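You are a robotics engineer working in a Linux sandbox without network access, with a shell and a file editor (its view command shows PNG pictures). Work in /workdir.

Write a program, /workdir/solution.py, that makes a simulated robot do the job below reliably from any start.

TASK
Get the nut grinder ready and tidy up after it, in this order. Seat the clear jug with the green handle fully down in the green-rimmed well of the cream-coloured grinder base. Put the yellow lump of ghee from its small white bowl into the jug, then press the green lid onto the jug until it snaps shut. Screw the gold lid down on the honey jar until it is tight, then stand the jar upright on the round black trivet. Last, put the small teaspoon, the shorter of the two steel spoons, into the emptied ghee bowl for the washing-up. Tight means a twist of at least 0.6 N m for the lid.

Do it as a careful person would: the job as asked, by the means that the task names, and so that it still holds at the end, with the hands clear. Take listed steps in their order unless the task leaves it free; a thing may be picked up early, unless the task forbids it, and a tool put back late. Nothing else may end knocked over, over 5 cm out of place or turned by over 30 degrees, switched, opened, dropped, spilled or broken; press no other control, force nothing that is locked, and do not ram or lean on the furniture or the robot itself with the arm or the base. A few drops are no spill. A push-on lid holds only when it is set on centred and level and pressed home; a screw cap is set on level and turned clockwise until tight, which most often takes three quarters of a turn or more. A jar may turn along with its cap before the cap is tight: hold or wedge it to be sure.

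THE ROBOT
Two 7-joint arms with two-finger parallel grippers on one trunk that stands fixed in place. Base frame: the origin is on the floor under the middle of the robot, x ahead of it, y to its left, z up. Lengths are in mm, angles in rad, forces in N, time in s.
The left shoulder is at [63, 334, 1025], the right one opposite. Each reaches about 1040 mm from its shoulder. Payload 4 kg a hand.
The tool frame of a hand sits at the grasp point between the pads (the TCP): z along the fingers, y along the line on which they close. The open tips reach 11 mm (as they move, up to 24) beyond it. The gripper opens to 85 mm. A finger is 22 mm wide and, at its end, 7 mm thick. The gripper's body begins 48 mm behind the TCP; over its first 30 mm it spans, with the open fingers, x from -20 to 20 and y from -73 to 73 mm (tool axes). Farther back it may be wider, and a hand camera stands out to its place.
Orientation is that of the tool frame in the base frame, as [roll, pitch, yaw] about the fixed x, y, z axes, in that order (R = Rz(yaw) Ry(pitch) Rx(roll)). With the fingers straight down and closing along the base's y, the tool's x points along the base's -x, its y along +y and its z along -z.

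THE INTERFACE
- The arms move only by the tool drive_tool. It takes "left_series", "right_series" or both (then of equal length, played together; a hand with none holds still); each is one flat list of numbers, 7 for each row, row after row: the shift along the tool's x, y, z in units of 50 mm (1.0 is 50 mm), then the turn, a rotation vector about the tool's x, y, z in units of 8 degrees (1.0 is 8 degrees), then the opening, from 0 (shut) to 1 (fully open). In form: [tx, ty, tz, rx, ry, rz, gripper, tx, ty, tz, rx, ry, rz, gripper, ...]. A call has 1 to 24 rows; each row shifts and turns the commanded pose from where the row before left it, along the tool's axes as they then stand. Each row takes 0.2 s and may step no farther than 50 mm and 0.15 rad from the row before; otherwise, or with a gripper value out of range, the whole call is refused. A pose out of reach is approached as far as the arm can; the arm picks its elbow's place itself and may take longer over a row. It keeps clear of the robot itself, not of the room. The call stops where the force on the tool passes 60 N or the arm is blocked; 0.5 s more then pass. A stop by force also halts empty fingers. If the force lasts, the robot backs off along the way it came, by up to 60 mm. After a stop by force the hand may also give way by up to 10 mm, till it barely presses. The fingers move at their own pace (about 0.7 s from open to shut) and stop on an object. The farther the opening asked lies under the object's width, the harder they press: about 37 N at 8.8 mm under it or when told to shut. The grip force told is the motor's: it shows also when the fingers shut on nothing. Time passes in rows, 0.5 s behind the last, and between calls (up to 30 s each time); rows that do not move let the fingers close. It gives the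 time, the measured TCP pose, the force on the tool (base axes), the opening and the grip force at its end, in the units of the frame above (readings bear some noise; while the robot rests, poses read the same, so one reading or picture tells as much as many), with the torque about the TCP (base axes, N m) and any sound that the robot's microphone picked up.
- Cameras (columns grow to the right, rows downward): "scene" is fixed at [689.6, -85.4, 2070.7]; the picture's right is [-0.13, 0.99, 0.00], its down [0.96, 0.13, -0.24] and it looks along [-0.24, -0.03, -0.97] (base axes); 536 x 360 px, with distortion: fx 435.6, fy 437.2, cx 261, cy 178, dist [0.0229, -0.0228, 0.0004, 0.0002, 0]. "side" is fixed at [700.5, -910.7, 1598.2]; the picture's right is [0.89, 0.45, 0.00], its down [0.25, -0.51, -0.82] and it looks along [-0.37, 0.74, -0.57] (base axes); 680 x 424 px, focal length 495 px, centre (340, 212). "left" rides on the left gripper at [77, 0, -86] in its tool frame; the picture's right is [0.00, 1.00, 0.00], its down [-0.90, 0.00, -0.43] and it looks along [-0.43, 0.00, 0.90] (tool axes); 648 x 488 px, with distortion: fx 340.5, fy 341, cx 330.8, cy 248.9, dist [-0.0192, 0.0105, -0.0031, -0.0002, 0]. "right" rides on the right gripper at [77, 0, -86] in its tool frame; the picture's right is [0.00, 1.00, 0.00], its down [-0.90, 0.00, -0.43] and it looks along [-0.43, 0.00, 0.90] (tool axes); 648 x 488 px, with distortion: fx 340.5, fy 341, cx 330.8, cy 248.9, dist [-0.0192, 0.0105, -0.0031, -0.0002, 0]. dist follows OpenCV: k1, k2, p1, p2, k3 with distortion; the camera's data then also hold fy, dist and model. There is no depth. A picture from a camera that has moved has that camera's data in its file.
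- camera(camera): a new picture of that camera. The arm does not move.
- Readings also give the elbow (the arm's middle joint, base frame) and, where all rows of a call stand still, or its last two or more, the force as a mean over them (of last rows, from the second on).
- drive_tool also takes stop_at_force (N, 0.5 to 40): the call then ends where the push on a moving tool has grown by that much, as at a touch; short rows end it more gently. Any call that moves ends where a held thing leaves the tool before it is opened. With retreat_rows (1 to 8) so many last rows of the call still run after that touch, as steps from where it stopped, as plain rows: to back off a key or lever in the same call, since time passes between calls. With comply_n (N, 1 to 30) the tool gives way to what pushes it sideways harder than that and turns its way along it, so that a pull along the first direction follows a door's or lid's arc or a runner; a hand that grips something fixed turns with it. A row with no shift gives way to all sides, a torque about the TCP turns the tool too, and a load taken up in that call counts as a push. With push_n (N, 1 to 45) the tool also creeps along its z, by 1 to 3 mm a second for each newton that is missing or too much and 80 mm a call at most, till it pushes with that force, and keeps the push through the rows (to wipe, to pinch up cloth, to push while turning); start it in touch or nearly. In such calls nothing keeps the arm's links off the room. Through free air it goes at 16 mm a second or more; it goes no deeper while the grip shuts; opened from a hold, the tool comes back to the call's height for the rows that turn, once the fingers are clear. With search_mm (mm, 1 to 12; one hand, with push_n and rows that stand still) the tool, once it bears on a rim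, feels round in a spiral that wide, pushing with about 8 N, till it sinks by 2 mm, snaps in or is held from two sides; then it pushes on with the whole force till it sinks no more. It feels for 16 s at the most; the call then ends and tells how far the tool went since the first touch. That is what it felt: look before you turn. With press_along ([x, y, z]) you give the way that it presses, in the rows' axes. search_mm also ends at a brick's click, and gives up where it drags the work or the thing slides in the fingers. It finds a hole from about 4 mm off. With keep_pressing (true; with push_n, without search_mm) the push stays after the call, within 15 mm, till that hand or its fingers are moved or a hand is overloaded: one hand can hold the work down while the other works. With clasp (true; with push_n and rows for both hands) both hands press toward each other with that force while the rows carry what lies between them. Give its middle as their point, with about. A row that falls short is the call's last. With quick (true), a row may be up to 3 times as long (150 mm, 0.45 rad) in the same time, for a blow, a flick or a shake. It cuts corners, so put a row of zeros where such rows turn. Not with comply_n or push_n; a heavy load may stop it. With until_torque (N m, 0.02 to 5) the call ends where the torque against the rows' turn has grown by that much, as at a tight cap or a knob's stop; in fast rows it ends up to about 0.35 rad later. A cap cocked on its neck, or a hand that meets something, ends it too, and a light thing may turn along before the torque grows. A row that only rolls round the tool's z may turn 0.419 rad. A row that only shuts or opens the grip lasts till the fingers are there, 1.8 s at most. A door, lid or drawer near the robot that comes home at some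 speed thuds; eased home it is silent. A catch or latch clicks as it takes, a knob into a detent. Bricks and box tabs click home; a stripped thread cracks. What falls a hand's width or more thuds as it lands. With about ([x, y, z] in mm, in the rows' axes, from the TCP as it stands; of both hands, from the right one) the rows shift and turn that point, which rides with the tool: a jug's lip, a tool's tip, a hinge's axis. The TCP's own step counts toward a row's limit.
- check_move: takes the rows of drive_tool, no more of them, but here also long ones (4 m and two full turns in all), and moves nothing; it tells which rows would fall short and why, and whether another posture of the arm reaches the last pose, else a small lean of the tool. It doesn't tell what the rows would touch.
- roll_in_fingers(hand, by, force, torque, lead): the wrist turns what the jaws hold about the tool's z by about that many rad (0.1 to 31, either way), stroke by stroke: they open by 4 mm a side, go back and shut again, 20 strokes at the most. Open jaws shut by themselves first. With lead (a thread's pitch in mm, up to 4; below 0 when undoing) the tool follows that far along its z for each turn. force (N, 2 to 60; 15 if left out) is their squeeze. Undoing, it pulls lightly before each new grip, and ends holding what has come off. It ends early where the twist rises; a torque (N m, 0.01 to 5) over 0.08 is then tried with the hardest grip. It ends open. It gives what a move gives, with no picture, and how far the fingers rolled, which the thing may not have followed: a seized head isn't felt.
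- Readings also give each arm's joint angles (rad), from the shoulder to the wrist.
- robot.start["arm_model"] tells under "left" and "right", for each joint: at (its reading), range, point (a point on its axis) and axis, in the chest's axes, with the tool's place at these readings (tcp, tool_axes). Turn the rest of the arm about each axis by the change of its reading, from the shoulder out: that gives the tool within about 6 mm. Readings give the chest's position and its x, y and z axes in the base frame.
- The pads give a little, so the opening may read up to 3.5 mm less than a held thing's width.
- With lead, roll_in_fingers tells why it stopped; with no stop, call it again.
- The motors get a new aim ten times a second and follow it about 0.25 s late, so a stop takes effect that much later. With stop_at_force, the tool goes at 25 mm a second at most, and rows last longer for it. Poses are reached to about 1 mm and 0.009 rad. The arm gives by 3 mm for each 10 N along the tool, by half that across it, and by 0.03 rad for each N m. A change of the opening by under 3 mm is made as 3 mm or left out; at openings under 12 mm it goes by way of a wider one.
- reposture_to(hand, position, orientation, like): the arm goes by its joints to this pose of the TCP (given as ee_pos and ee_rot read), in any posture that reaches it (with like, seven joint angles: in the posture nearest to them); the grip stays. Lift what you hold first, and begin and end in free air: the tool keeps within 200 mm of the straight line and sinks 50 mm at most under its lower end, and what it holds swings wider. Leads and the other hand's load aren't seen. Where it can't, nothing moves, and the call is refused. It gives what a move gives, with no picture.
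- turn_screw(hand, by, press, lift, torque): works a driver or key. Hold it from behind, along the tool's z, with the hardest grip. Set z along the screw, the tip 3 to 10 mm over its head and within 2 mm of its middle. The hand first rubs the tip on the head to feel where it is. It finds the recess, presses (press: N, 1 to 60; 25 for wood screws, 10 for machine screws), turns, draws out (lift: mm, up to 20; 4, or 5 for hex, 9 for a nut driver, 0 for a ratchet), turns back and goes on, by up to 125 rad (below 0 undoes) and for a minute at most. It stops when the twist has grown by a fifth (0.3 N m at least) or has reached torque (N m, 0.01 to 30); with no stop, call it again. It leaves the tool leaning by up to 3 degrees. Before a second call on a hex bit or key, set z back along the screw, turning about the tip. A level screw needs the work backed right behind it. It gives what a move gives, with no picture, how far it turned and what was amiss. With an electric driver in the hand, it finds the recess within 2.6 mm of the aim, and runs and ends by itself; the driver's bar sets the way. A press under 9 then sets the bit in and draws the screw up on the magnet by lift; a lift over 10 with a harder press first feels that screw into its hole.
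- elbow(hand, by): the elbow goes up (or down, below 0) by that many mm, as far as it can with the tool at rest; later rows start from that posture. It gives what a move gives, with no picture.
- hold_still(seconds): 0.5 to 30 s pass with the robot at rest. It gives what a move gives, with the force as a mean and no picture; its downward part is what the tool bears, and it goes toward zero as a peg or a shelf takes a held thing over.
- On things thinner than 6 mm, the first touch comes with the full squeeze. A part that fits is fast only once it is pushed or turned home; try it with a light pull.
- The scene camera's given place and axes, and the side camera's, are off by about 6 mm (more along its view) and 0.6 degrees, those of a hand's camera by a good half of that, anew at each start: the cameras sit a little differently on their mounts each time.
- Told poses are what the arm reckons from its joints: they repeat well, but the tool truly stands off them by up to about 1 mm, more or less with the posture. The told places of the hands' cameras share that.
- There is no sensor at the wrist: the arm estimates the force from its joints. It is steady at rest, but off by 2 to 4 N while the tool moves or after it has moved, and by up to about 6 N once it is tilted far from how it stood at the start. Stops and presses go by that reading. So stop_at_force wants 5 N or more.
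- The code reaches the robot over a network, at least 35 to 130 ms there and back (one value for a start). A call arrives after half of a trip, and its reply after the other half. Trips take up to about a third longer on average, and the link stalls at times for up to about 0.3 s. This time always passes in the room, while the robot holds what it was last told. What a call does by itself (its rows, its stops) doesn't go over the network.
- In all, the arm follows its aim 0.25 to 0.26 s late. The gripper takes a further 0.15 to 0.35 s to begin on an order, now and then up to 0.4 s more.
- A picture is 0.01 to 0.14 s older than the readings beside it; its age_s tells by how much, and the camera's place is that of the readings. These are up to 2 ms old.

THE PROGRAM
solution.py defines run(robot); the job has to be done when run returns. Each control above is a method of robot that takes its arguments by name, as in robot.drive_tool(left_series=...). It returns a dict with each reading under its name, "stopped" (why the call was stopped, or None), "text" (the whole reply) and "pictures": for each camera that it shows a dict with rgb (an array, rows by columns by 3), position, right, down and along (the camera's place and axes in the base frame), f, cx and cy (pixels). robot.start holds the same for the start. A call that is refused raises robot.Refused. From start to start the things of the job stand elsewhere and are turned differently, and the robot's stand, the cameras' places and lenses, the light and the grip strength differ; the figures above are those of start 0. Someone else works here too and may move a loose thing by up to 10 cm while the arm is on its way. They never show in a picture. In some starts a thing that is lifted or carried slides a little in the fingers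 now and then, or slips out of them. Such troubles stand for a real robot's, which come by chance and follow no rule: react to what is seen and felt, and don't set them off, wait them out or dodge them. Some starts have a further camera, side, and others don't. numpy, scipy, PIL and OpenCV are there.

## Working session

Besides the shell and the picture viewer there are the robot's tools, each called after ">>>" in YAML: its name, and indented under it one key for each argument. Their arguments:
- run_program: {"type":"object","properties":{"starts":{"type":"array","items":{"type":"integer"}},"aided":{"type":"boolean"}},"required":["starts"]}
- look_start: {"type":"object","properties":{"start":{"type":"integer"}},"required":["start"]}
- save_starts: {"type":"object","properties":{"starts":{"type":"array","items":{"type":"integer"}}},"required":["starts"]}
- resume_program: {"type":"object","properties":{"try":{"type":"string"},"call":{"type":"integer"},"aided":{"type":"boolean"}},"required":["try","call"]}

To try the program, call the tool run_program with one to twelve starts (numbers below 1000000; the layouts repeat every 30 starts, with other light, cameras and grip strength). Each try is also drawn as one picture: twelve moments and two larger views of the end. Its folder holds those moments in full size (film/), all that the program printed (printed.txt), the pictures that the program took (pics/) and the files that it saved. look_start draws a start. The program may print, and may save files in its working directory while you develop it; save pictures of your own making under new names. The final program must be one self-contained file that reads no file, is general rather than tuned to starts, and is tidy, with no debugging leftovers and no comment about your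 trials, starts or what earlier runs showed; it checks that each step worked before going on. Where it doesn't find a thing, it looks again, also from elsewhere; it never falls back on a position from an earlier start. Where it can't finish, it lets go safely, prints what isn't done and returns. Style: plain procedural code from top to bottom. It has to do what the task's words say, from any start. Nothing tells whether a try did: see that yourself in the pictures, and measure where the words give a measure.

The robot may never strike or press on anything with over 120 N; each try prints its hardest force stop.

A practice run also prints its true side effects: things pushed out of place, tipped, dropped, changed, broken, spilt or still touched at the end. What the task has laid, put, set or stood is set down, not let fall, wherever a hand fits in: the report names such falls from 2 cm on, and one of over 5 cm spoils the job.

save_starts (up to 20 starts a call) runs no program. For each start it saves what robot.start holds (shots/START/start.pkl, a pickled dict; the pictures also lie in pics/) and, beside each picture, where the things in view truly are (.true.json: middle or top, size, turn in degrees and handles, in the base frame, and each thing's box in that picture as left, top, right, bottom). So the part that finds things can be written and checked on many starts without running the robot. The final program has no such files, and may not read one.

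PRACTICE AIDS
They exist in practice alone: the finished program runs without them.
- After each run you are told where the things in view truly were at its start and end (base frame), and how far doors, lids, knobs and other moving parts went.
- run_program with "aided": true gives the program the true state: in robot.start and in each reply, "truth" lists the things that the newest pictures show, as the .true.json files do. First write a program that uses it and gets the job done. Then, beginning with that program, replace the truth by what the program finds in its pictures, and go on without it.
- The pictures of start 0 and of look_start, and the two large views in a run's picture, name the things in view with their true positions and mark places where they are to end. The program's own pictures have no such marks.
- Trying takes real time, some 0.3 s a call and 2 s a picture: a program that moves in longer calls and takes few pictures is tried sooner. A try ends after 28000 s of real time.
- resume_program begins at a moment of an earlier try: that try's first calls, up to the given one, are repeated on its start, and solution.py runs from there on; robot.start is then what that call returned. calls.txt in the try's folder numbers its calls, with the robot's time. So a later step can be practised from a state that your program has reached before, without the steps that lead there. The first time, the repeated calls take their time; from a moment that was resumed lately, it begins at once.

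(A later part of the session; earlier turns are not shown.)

>>> run_program:
  starts: [5040,5041,5042,5043,5044,5045,5046,5047,5048,5049]

```text
start 5040: the program ran to its end; ended at 660 s after 353 calls; force stops 0; side effects: none; picture: runs/071_start5040/film.png
truly, at the start (base frame, mm): grinder jug middle [570.0, -378.0, 955.0], turned 90.0 degrees; grinder well top [480.0, -190.0, 973.0], turned 90.0 degrees; ghee lump middle [584.0, 286.0, 919.0]; honey jar middle [486.0, -28.0, 948.0], turned 128.0 degrees; trivet middle [400.0, 341.0, 909.0], turned -114.0 degrees; teaspoon middle [630.0, -230.0, 907.0], turned 90.0 degrees; ghee bowl middle [585.0, 285.0, 925.0], turned 90.0 degrees; lid middle [460.0, 110.0, 907.0], turned 90.0 degrees; nut grinder middle [493.0, -190.0, 944.0], turned 90.0 degrees; nut grinder plug middle [387.0, -380.0, 978.0], turned 90.0 degrees; nut grinder cord middle [422.0, -328.0, 910.0]; pumpkin seed bowl middle [590.0, 169.0, 925.0], turned 90.0 degrees; pulse key middle [569.0, -190.0, 931.0], slid to -0.0 (shut 0.0, open 2.0); cashew bowl middle [646.0, 68.0, 925.0], turned 90.0 degrees; date middle [674.0, 179.0, 947.0], turned 87.0 degrees; date middle [657.0, 213.0, 941.0], turned 90.0 degrees
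truly, at the end (base frame, mm): grinder jug middle [458.0, -185.0, 1029.0], turned 165.0 degrees; grinder well top [480.0, -190.0, 973.0], turned 90.0 degrees; ghee lump middle [505.0, -214.0, 1007.0]; honey jar middle [400.0, 339.0, 966.0], turned 120.0 degrees; trivet middle [400.0, 341.0, 909.0], turned -114.0 degrees; teaspoon middle [619.0, 316.0, 943.0], turned -140.0 degrees; ghee bowl middle [586.0, 288.0, 925.0], turned 81.0 degrees; lid middle [400.0, 339.0, 1011.0], turned 111.0 degrees; nut grinder plug middle [387.0, -380.0, 978.0], turned 90.0 degrees; grinder lid middle [479.0, -191.0, 1093.0], turned 82.0 degrees; nut grinder cord middle [422.0, -328.0, 910.0]; side plate middle [480.0, -600.0, 910.0], turned 90.0 degrees; grinder beater middle [477.0, -191.0, 990.0], turned to 26.4 degrees (shut 0.0, open 360.0); nut grinder middle [493.0, -190.0, 944.0], turned 90.0 degrees; wooden spatula middle [640.0, 495.0, 906.0], turned 178.0 degrees; pulse key middle [569.0, -190.0, 931.0], slid to -0.0 (shut 0.0, open 2.0)
truly, parts that move: pulse key slides from 0 (shut) to 2 (open) mm: -0 at the start, -0 to -0 on the way, -0 at the end; grinder beater turns from 0 (shut) to 360 (open) degrees: 0 at the start, 0 to 26.4 on the way, 26.4 at the end; kitchen scale tare button slides from 0 (shut) to 2 (open) mm: -0 at the start, -0 to -0 on the way, -0 at the end
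All done.

start 5041: the program ran to its end; ended at 648 s after 345 calls; force stops 0; side effects: none; picture: runs/071_start5041/film.png
truly, at the start (base frame, mm): grinder jug middle [570.0, -378.0, 955.0], turned 90.0 degrees; grinder well top [480.0, -190.0, 973.0], turned 90.0 degrees; ghee lump middle [584.0, 285.0, 919.0]; honey jar middle [496.0, 27.0, 948.0], turned 170.0 degrees; trivet middle [417.0, 288.0, 909.0], turned -172.0 degrees; teaspoon middle [630.0, -230.0, 907.0], turned 90.0 degrees; ghee bowl middle [585.0, 285.0, 925.0], turned 90.0 degrees; lid middle [460.0, 110.0, 907.0], turned 90.0 degrees; nut grinder plug middle [387.0, -380.0, 978.0], turned 90.0 degrees; side plate middle [480.0, -600.0, 910.0], turned 90.0 degrees; pumpkin seed bowl middle [590.0, 169.0, 925.0], turned 90.0 degrees; cashew bowl middle [646.0, 68.0, 925.0], turned 90.0 degrees; date middle [657.0, 213.0, 941.0], turned 90.0 degrees; date middle [674.0, 179.0, 947.0], turned 87.0 degrees; date middle [674.0, 157.0, 936.0], turned 113.0 degrees; nut grinder cord middle [422.0, -328.0, 910.0]
truly, at the end (base frame, mm): grinder jug middle [458.0, -186.0, 1029.0], turned 166.0 degrees; grinder well top [480.0, -190.0, 973.0], turned 90.0 degrees; ghee lump middle [478.0, -225.0, 1001.0]; honey jar middle [415.0, 286.0, 966.0], turned 151.0 degrees; trivet middle [417.0, 288.0, 909.0], turned -171.0 degrees; teaspoon middle [608.0, 313.0, 941.0], turned -128.0 degrees; ghee bowl middle [587.0, 285.0, 925.0], turned 93.0 degrees; nut grinder plug middle [387.0, -380.0, 978.0], turned 90.0 degrees; lid middle [415.0, 286.0, 1011.0], turned 175.0 degrees; grinder lid middle [479.0, -191.0, 1093.0], turned 83.0 degrees; nut grinder cord middle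 [422.0, -328.0, 910.0]; side plate middle [480.0, -600.0, 910.0], turned 90.0 degrees; nut grinder middle [493.0, -190.0, 944.0], turned 90.0 degrees; wooden spatula middle [640.0, 495.0, 906.0], turned 178.0 degrees; pulse key middle [569.0, -190.0, 931.0], slid to -0.0 (shut 0.0, open 2.0)
truly, parts that move: grinder beater turns from 0 (shut) to 360 (open) degrees: 0 at the start, -2 to 0 on the way, -2 at the end; pulse key slides from 0 (shut) to 2 (open) mm: -0 at the start, -0 to -0 on the way, -0 at the end
All done.

start 5042: the program ran to its end; ended at 648 s after 341 calls; force stops 0; side effects: none; picture: runs/071_start5042/film.png
truly, at the start (base frame, mm): grinder jug middle [520.0, -278.0, 955.0], turned 90.0 degrees; grinder well top [430.0, -90.0, 973.0], turned 90.0 degrees; ghee lump middle [534.0, 385.0, 919.0]; honey jar middle [295.0, 128.0, 948.0], turned 17.0 degrees; trivet middle [328.0, 392.0, 909.0], turned -80.0 degrees; teaspoon middle [580.0, -130.0, 907.0], turned 90.0 degrees; ghee bowl middle [535.0, 385.0, 925.0], turned 90.0 degrees; nut grinder middle [443.0, -90.0, 944.0], turned 90.0 degrees; nut grinder plug middle [337.0, -280.0, 978.0], turned 90.0 degrees; lid middle [410.0, 210.0, 907.0], turned 90.0 degrees; pulse key middle [519.0, -90.0, 931.0], slid to -0.0 (shut 0.0, open 2.0); nut grinder cord middle [372.0, -228.0, 910.0]; pumpkin seed bowl middle [540.0, 269.0, 925.0], turned 90.0 degrees; grinder beater middle [520.0, -298.0, 916.0], turned to 0.0 degrees (shut 0.0, open 360.0); cashew bowl middle [596.0, 168.0, 925.0], turned 90.0 degrees; grinder lid middle [570.0, 30.0, 918.0], turned 90.0 degrees
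truly, at the end (base frame, mm): grinder jug middle [408.0, -86.0, 1029.0], turned 166.0 degrees; grinder well top [430.0, -90.0, 973.0], turned 90.0 degrees; ghee lump middle [410.0, -119.0, 998.0]; honey jar middle [328.0, 390.0, 966.0], turned 17.0 degrees; trivet middle [328.0, 392.0, 909.0], turned -80.0 degrees; teaspoon middle [558.0, 419.0, 943.0], turned -124.0 degrees; ghee bowl middle [536.0, 384.0, 925.0], turned 90.0 degrees; lid middle [328.0, 390.0, 1011.0], turned 65.0 degrees; nut grinder plug middle [337.0, -280.0, 978.0], turned 90.0 degrees; side plate middle [430.0, -500.0, 910.0], turned 90.0 degrees; nut grinder cord middle [372.0, -228.0, 910.0]; pumpkin seed bowl middle [540.0, 269.0, 925.0], turned 90.0 degrees; grinder lid middle [429.0, -92.0, 1093.0], turned 87.0 degrees; date middle [607.0, 313.0, 941.0], turned 90.0 degrees; wooden spatula middle [590.0, 595.0, 906.0], turned 178.0 degrees; cardamom bowl middle [636.0, 442.0, 925.0], turned 90.0 degrees
truly, parts that move: pulse key slides from 0 (shut) to 2 (open) mm: -0 at the start, -0 to -0 on the way, -0 at the end; grinder beater turns from 0 (shut) to 360 (open) degrees: 0 at the start, -1.3 to 0.4 on the way, -1.3 at the end; kitchen scale tare button slides from 0 (shut) to 2 (open) mm: -0 at the start, -0 to -0 on the way, -0 at the end
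All done.

start 5043: the program ran to its end; ended at 644 s after 336 calls; force stops 0; side effects: none; picture: runs/071_start5043/film.png
truly, at the start (base frame, mm): grinder jug middle [491.0, -292.0, 955.0], turned 4.0 degrees; grinder well top [430.0, -90.0, 973.0], turned 90.0 degrees; ghee lump middle [534.0, 385.0, 919.0]; honey jar middle [327.0, 194.0, 948.0], turned -82.0 degrees; trivet middle [365.0, 360.0, 909.0], turned 93.0 degrees; teaspoon middle [580.0, -130.0, 907.0], turned 90.0 degrees; ghee bowl middle [535.0, 385.0, 925.0], turned 90.0 degrees; nut grinder plug middle [337.0, -280.0, 978.0], turned 90.0 degrees; nut grinder middle [443.0, -90.0, 944.0], turned 90.0 degrees; lid middle [410.0, 210.0, 907.0], turned 90.0 degrees; nut grinder cord middle [372.0, -228.0, 910.0]; pulse key middle [519.0, -90.0, 931.0], slid to -0.0 (shut 0.0, open 2.0); grinder beater middle [472.0, -293.0, 916.0], turned to 0.0 degrees (shut 0.0, open 360.0); pumpkin seed bowl middle [540.0, 269.0, 925.0], turned 90.0 degrees; cashew bowl middle [596.0, 168.0, 925.0], turned 90.0 degrees; grinder lid middle [570.0, 30.0, 918.0], turned 90.0 degrees
truly, at the end (base frame, mm): grinder jug middle [409.0, -84.0, 1029.0], turned 165.0 degrees; grinder well top [430.0, -90.0, 973.0], turned 90.0 degrees; ghee lump middle [428.0, -91.0, 1018.0]; honey jar middle [366.0, 359.0, 966.0], turned -79.0 degrees; trivet middle [365.0, 360.0, 909.0], turned 93.0 degrees; teaspoon middle [556.0, 418.0, 941.0], turned -122.0 degrees; ghee bowl middle [536.0, 386.0, 925.0], turned 92.0 degrees; lid middle [366.0, 359.0, 1011.0], turned 97.0 degrees; nut grinder plug middle [337.0, -280.0, 978.0], turned 90.0 degrees; side plate middle [430.0, -500.0, 910.0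], turned 90.0 degrees; nut grinder cord middle [372.0, -228.0, 910.0]; pumpkin seed bowl middle [540.0, 269.0, 925.0], turned 90.0 degrees; grinder lid middle [429.0, -89.0, 1093.0], turned 88.0 degrees; date middle [607.0, 313.0, 941.0], turned 90.0 degrees; wooden spatula middle [590.0, 595.0, 906.0], turned 178.0 degrees; cardamom bowl middle [636.0, 442.0, 925.0], turned 90.0 degrees
truly, parts that move: pulse key slides from 0 (shut) to 2 (open) mm: -0 at the start, -0 to -0 on the way, -0 at the end; grinder beater turns from 0 (shut) to 360 (open) degrees: 0 at the start, -1.1 to 0 on the way, -1 at the end
All done.

start 5044: the program ran to its end; ended at 644 s after 340 calls; force stops 0; side effects: none; picture: runs/071_start5044/film.png
truly, at the start (base frame, mm): grinder jug middle [620.0, -328.0, 955.0], turned 90.0 degrees; grinder well top [530.0, -140.0, 973.0], turned 90.0 degrees; ghee lump middle [634.0, 336.0, 919.0]; honey jar middle [434.0, 63.0, 948.0], turned 63.0 degrees; trivet middle [465.0, 366.0, 909.0], turned 98.0 degrees; teaspoon middle [680.0, -180.0, 907.0], turned 90.0 degrees; ghee bowl middle [635.0, 335.0, 925.0], turned 90.0 degrees; lid middle [510.0, 160.0, 907.0], turned 90.0 degrees; nut grinder plug middle [437.0, -330.0, 978.0], turned 90.0 degrees; side plate middle [530.0, -550.0, 910.0], turned 90.0 degrees; pumpkin seed bowl middle [640.0, 219.0, 925.0], turned 90.0 degrees; nut grinder middle [543.0, -140.0, 944.0], turned 90.0 degrees; cashew bowl middle [696.0, 118.0, 925.0], turned 90.0 degrees
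truly, at the end (base frame, mm): grinder jug middle [510.0, -133.0, 1029.0], turned 165.0 degrees; grinder well top [530.0, -140.0, 973.0], turned 90.0 degrees; ghee lump middle [541.0, -106.0, 1001.0]; honey jar middle [466.0, 365.0, 966.0], turned 73.0 degrees; trivet middle [465.0, 366.0, 909.0], turned 98.0 degrees; teaspoon middle [666.0, 369.0, 944.0], turned -131.0 degrees; ghee bowl middle [635.0, 335.0, 925.0], turned 90.0 degrees; lid middle [466.0, 365.0, 1011.0], turned 118.0 degrees; nut grinder plug middle [437.0, -330.0, 978.0], turned 90.0 degrees; side plate middle [530.0, -550.0, 910.0], turned 90.0 degrees; nut grinder cord middle [472.0, -278.0, 910.0]; grinder lid middle [531.0, -138.0, 1093.0], turned 85.0 degrees; grinder beater middle [529.0, -138.0, 990.0], turned to -2.9 degrees (shut 0.0, open 360.0)
truly, parts that move: grinder beater turns from 0 (shut) to 360 (open) degrees: 0 at the start, -2.9 to 0 on the way, -2.9 at the end; pulse key slides from 0 (shut) to 2 (open) mm: -0 at the start, -0 to -0 on the way, -0 at the end; kitchen scale tare button slides from 0 (shut) to 2 (open) mm: -0 at the start, -0 to -0 on the way, -0 at the end
All done.

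start 5045: the program ran to its end; ended at 664 s after 343 calls; force stops 0; side effects: none; picture: runs/071_start5045/film.png
truly, at the start (base frame, mm): grinder jug middle [478.0, -329.0, 955.0], turned 85.0 degrees; grinder well top [430.0, -140.0, 973.0], turned 90.0 degrees; ghee lump middle [534.0, 335.0, 919.0]; honey jar middle [315.0, 29.0, 948.0], turned 118.0 degrees; trivet middle [375.0, 373.0, 909.0], turned 93.0 degrees; teaspoon middle [580.0, -180.0, 907.0], turned 90.0 degrees; ghee bowl middle [535.0, 335.0, 925.0], turned 90.0 degrees; nut grinder plug middle [337.0, -330.0, 978.0], turned 90.0 degrees; lid middle [410.0, 160.0, 907.0], turned 90.0 degrees; nut grinder middle [443.0, -140.0, 944.0], turned 90.0 degrees; nut grinder cord middle [372.0, -278.0, 910.0]; pumpkin seed bowl middle [540.0, 219.0, 925.0], turned 90.0 degrees; pulse key middle [519.0, -140.0, 931.0], slid to -0.0 (shut 0.0, open 2.0); cashew bowl middle [596.0, 118.0, 925.0], turned 90.0 degrees; grinder beater middle [476.0, -348.0, 916.0], turned to 0.0 degrees (shut 0.0, open 360.0); date middle [624.0, 229.0, 947.0], turned 87.0 degrees
truly, at the end (base frame, mm): grinder jug middle [410.0, -136.0, 1029.0], turned 166.0 degrees; grinder well top [430.0, -140.0, 973.0], turned 90.0 degrees; ghee lump middle [459.0, -121.0, 998.0]; honey jar middle [377.0, 372.0, 966.0], turned 138.0 degrees; trivet middle [375.0, 373.0, 909.0], turned 93.0 degrees; teaspoon middle [559.0, 367.0, 942.0], turned -125.0 degrees; ghee bowl middle [536.0, 334.0, 925.0], turned 90.0 degrees; lid middle [377.0, 372.0, 1011.0], turned 80.0 degrees; nut grinder plug middle [337.0, -330.0, 978.0], turned 90.0 degrees; side plate middle [430.0, -550.0, 910.0], turned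 90.0 degrees; nut grinder cord middle [372.0, -278.0, 910.0]; grinder lid middle [431.0, -141.0, 1093.0], turned 86.0 degrees; wooden spatula middle [590.0, 545.0, 906.0], turned 178.0 degrees; cardamom bowl middle [636.0, 392.0, 925.0], turned 90.0 degrees; pumpkin seed bowl middle [540.0, 219.0, 925.0], turned 90.0 degrees; date middle [607.0, 263.0, 941.0], turned 90.0 degrees
truly, parts that move: pulse key slides from 0 (shut) to 2 (open) mm: -0 at the start, -0 to -0 on the way, -0 at the end; grinder beater turns from 0 (shut) to 360 (open) degrees: 0 at the start, -9.5 to 0 on the way, -9.5 at the end; kitchen scale tare button slides from 0 (shut) to 2 (open) mm: -0 at the start, -0 to -0 on the way, -0 at the end
All done.

start 5046: the program ran to its end; ended at 664 s after 343 calls; force stops 0; side effects: none; picture: runs/071_start5046/film.png
truly, at the start (base frame, mm): grinder jug middle [520.0, -328.0, 955.0], turned 90.0 degrees; grinder well top [430.0, -140.0, 973.0], turned 90.0 degrees; ghee lump middle [534.0, 336.0, 919.0]; honey jar middle [433.0, 23.0, 948.0], turned 31.0 degrees; trivet middle [352.0, 317.0, 909.0], turned -2.0 degrees; teaspoon middle [580.0, -180.0, 907.0], turned 90.0 degrees; ghee bowl middle [535.0, 335.0, 925.0], turned 90.0 degrees; nut grinder plug middle [337.0, -330.0, 978.0], turned 90.0 degrees; nut grinder middle [443.0, -140.0, 944.0], turned 90.0 degrees; lid middle [410.0, 160.0, 907.0], turned 90.0 degrees; nut grinder cord middle [372.0, -278.0, 910.0]; pulse key middle [519.0, -140.0, 931.0], slid to -0.0 (shut 0.0, open 2.0); pumpkin seed bowl middle [540.0, 219.0, 925.0], turned 90.0 degrees; cashew bowl middle [596.0, 118.0, 925.0], turned 90.0 degrees; grinder beater middle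 [520.0, -348.0, 916.0], turned to 0.0 degrees (shut 0.0, open 360.0); date middle [624.0, 229.0, 947.0], turned 87.0 degrees
truly, at the end (base frame, mm): grinder jug middle [409.0, -133.0, 1029.0], turned 165.0 degrees; grinder well top [430.0, -140.0, 973.0], turned 90.0 degrees; ghee lump middle [455.0, -114.0, 1001.0]; honey jar middle [353.0, 317.0, 966.0], turned 21.0 degrees; trivet middle [352.0, 317.0, 909.0], turned -2.0 degrees; teaspoon middle [558.0, 366.0, 941.0], turned -126.0 degrees; ghee bowl middle [536.0, 335.0, 925.0], turned 88.0 degrees; lid middle [353.0, 317.0, 1011.0], turned 75.0 degrees; nut grinder plug middle [337.0, -330.0, 978.0], turned 90.0 degrees; side plate middle [430.0, -550.0, 910.0], turned 90.0 degrees; nut grinder cord middle [372.0, -278.0, 910.0]; grinder lid middle [430.0, -139.0, 1093.0], turned 86.0 degrees; wooden spatula middle [590.0, 545.0, 906.0], turned 178.0 degrees; cardamom bowl middle [636.0, 392.0, 925.0], turned 90.0 degrees; pumpkin seed bowl middle [540.0, 219.0, 925.0], turned 90.0 degrees; date middle [607.0, 263.0, 941.0], turned 90.0 degrees
truly, parts that move: pulse key slides from 0 (shut) to 2 (open) mm: -0 at the start, -0 to -0 on the way, -0 at the end; grinder beater turns from 0 (shut) to 360 (open) degrees: 0 at the start, -0.1 to 0.2 on the way, -0.1 at the end; kitchen scale tare button slides from 0 (shut) to 2 (open) mm: -0 at the start, -0 to -0 on the way, -0 at the end
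All done.

start 5047: the program ran to its end; ended at 647 s after 335 calls; force stops 0; side effects: none; picture: runs/071_start5047/film.png
truly, at the start (base frame, mm): grinder jug middle [520.0, -328.0, 955.0], turned 90.0 degrees; grinder well top [430.0, -140.0, 973.0], turned 90.0 degrees; ghee lump middle [534.0, 336.0, 919.0]; honey jar middle [295.0, 140.0, 948.0], turned 55.0 degrees; trivet middle [340.0, 335.0, 909.0], turned -37.0 degrees; teaspoon middle [580.0, -180.0, 907.0], turned 90.0 degrees; ghee bowl middle [535.0, 335.0, 925.0], turned 90.0 degrees; nut grinder middle [443.0, -140.0, 944.0], turned 90.0 degrees; nut grinder plug middle [337.0, -330.0, 978.0], turned 90.0 degrees; lid middle [410.0, 160.0, 907.0], turned 90.0 degrees; pulse key middle [519.0, -140.0, 931.0], slid to -0.0 (shut 0.0, open 2.0); nut grinder cord middle [372.0, -278.0, 910.0]; pumpkin seed bowl middle [540.0, 219.0, 925.0], turned 90.0 degrees; cashew bowl middle [596.0, 118.0, 925.0], turned 90.0 degrees; grinder lid middle [570.0, -20.0, 918.0], turned 90.0 degrees; date middle [624.0, 229.0, 947.0], turned 87.0 degrees
truly, at the end (base frame, mm): grinder jug middle [411.0, -134.0, 1029.0], turned 164.0 degrees; grinder well top [430.0, -140.0, 973.0], turned 90.0 degrees; ghee lump middle [455.0, -112.0, 1000.0]; honey jar middle [342.0, 334.0, 966.0], turned 57.0 degrees; trivet middle [340.0, 335.0, 909.0], turned -37.0 degrees; teaspoon middle [559.0, 368.0, 942.0], turned -127.0 degrees; ghee bowl middle [535.0, 336.0, 925.0], turned 89.0 degrees; lid middle [342.0, 334.0, 1011.0], turned 65.0 degrees; nut grinder plug middle [337.0, -330.0, 978.0], turned 90.0 degrees; side plate middle [430.0, -550.0, 910.0], turned 90.0 degrees; nut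 grinder cord middle [372.0, -278.0, 910.0]; grinder lid middle [431.0, -140.0, 1093.0], turned 86.0 degrees; wooden spatula middle [590.0, 545.0, 906.0], turned 178.0 degrees; cardamom bowl middle [636.0, 392.0, 925.0], turned 90.0 degrees; pumpkin seed bowl middle [540.0, 219.0, 925.0], turned 90.0 degrees; date middle [607.0, 263.0, 941.0], turned 90.0 degrees
truly, parts that move: pulse key slides from 0 (shut) to 2 (open) mm: -0 at the start, -0 to -0 on the way, -0 at the end; grinder beater turns from 0 (shut) to 360 (open) degrees: 0 at the start, 0 to 0.2 on the way, 0.2 at the end; kitchen scale tare button slides from 0 (shut) to 2 (open) mm: -0 at the start, -0 to -0 on the way, -0 at the end
All done.

start 5048: the program ran to its end; ended at 675 s after 348 calls; force stops 0; side effects: none; picture: runs/071_start5048/film.png
truly, at the start (base frame, mm): grinder jug middle [520.0, -328.0, 955.0], turned 90.0 degrees; grinder well top [430.0, -140.0, 973.0], turned 90.0 degrees; ghee lump middle [534.0, 335.0, 919.0]; honey jar middle [305.0, -7.0, 948.0], turned -9.0 degrees; trivet middle [330.0, 432.0, 909.0], turned 95.0 degrees; teaspoon middle [580.0, -180.0, 907.0], turned 90.0 degrees; ghee bowl middle [535.0, 335.0, 925.0], turned 90.0 degrees; nut grinder middle [443.0, -140.0, 944.0], turned 90.0 degrees; nut grinder plug middle [337.0, -330.0, 978.0], turned 90.0 degrees; lid middle [410.0, 160.0, 907.0], turned 90.0 degrees; pulse key middle [519.0, -140.0, 931.0], slid to -0.0 (shut 0.0, open 2.0); nut grinder cord middle [372.0, -278.0, 910.0]; pumpkin seed bowl middle [540.0, 219.0, 925.0], turned 90.0 degrees; cashew bowl middle [596.0, 118.0, 925.0], turned 90.0 degrees; grinder lid middle [570.0, -20.0, 918.0],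 turned 90.0 degrees; date middle [624.0, 229.0, 947.0], turned 87.0 degrees
truly, at the end (base frame, mm): grinder jug middle [409.0, -134.0, 1029.0], turned 166.0 degrees; grinder well top [430.0, -140.0, 973.0], turned 90.0 degrees; ghee lump middle [400.0, -155.0, 1001.0]; honey jar middle [332.0, 432.0, 966.0], turned 6.0 degrees; trivet middle [330.0, 432.0, 909.0], turned 95.0 degrees; teaspoon middle [560.0, 369.0, 942.0], turned -127.0 degrees; ghee bowl middle [535.0, 336.0, 925.0], turned 87.0 degrees; lid middle [332.0, 432.0, 1011.0], turned 85.0 degrees; nut grinder plug middle [337.0, -330.0, 978.0], turned 90.0 degrees; side plate middle [430.0, -550.0, 910.0], turned 90.0 degrees; nut grinder cord middle [372.0, -278.0, 910.0]; grinder lid middle [430.0, -140.0, 1093.0], turned 86.0 degrees; wooden spatula middle [590.0, 545.0, 906.0], turned 178.0 degrees; grinder beater middle [428.0, -139.0, 990.0], turned to -9.7 degrees (shut 0.0, open 360.0); cardamom bowl middle [636.0, 392.0, 925.0], turned 89.0 degrees; pumpkin seed bowl middle [540.0, 219.0, 925.0], turned 90.0 degrees
truly, parts that move: pulse key slides from 0 (shut) to 2 (open) mm: -0 at the start, -0 to -0 on the way, -0 at the end; grinder beater turns from 0 (shut) to 360 (open) degrees: 0 at the start, -9.7 to 0 on the way, -9.7 at the end; kitchen scale tare button slides from 0 (shut) to 2 (open) mm: -0 at the start, -0 to -0 on the way, -0 at the end
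All done.

start 5049: the program ran to its end; ended at 672 s after 352 calls; force stops 0; side effects: none; picture: runs/071_start5049/film.png
truly, at the start (base frame, mm): grinder jug middle [520.0, -328.0, 955.0], turned 90.0 degrees; grinder well top [430.0, -140.0, 973.0], turned 90.0 degrees; ghee lump middle [534.0, 335.0, 919.0]; honey jar middle [394.0, 4.0, 948.0], turned -4.0 degrees; trivet middle [345.0, 358.0, 909.0], turned -174.0 degrees; teaspoon middle [580.0, -180.0, 907.0], turned 90.0 degrees; ghee bowl middle [535.0, 335.0, 925.0], turned 90.0 degrees; nut grinder plug middle [337.0, -330.0, 978.0], turned 90.0 degrees; nut grinder middle [443.0, -140.0, 944.0], turned 90.0 degrees; lid middle [410.0, 160.0, 907.0], turned 90.0 degrees; nut grinder cord middle [372.0, -278.0, 910.0]; pulse key middle [519.0, -140.0, 931.0], slid to -0.0 (shut 0.0, open 2.0); pumpkin seed bowl middle [540.0, 219.0, 925.0], turned 90.0 degrees; cashew bowl middle [596.0, 118.0, 925.0], turned 90.0 degrees; grinder beater middle [520.0, -348.0, 916.0], turned to 0.0 degrees (shut 0.0, open 360.0); date middle [624.0, 229.0, 947.0], turned 87.0 degrees
truly, at the end (base frame, mm): grinder jug middle [408.0, -135.0, 1029.0], turned 165.0 degrees; grinder well top [430.0, -140.0, 973.0], turned 90.0 degrees; ghee lump middle [455.0, -124.0, 997.0]; honey jar middle [344.0, 357.0, 966.0], turned -9.0 degrees; trivet middle [345.0, 358.0, 909.0], turned -174.0 degrees; teaspoon middle [559.0, 367.0, 942.0], turned -126.0 degrees; ghee bowl middle [535.0, 333.0, 925.0], turned 89.0 degrees; lid middle [344.0, 357.0, 1011.0], turned 76.0 degrees; nut grinder plug middle [337.0, -330.0, 978.0], turned 90.0 degrees; side plate middle [430.0, -550.0, 910.0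], turned 90.0 degrees; nut grinder cord middle [372.0, -278.0, 910.0]; grinder lid middle [429.0, -141.0, 1093.0], turned 86.0 degrees; wooden spatula middle [590.0, 545.0, 906.0], turned 178.0 degrees; grinder beater middle [428.0, -139.0, 990.0], turned to -25.4 degrees (shut 0.0, open 360.0); cardamom bowl middle [636.0, 392.0, 925.0], turned 90.0 degrees; pumpkin seed bowl middle [540.0, 219.0, 925.0], turned 90.0 degrees
truly, parts that move: pulse key slides from 0 (shut) to 2 (open) mm: -0 at the start, -0 to -0 on the way, -0 at the end; grinder beater turns from 0 (shut) to 360 (open) degrees: 0 at the start, -25.4 to 0 on the way, -25.4 at the end; kitchen scale tare button slides from 0 (shut) to 2 (open) mm: -0 at the start, -0 to -0 on the way, -0 at the end
All done.
```

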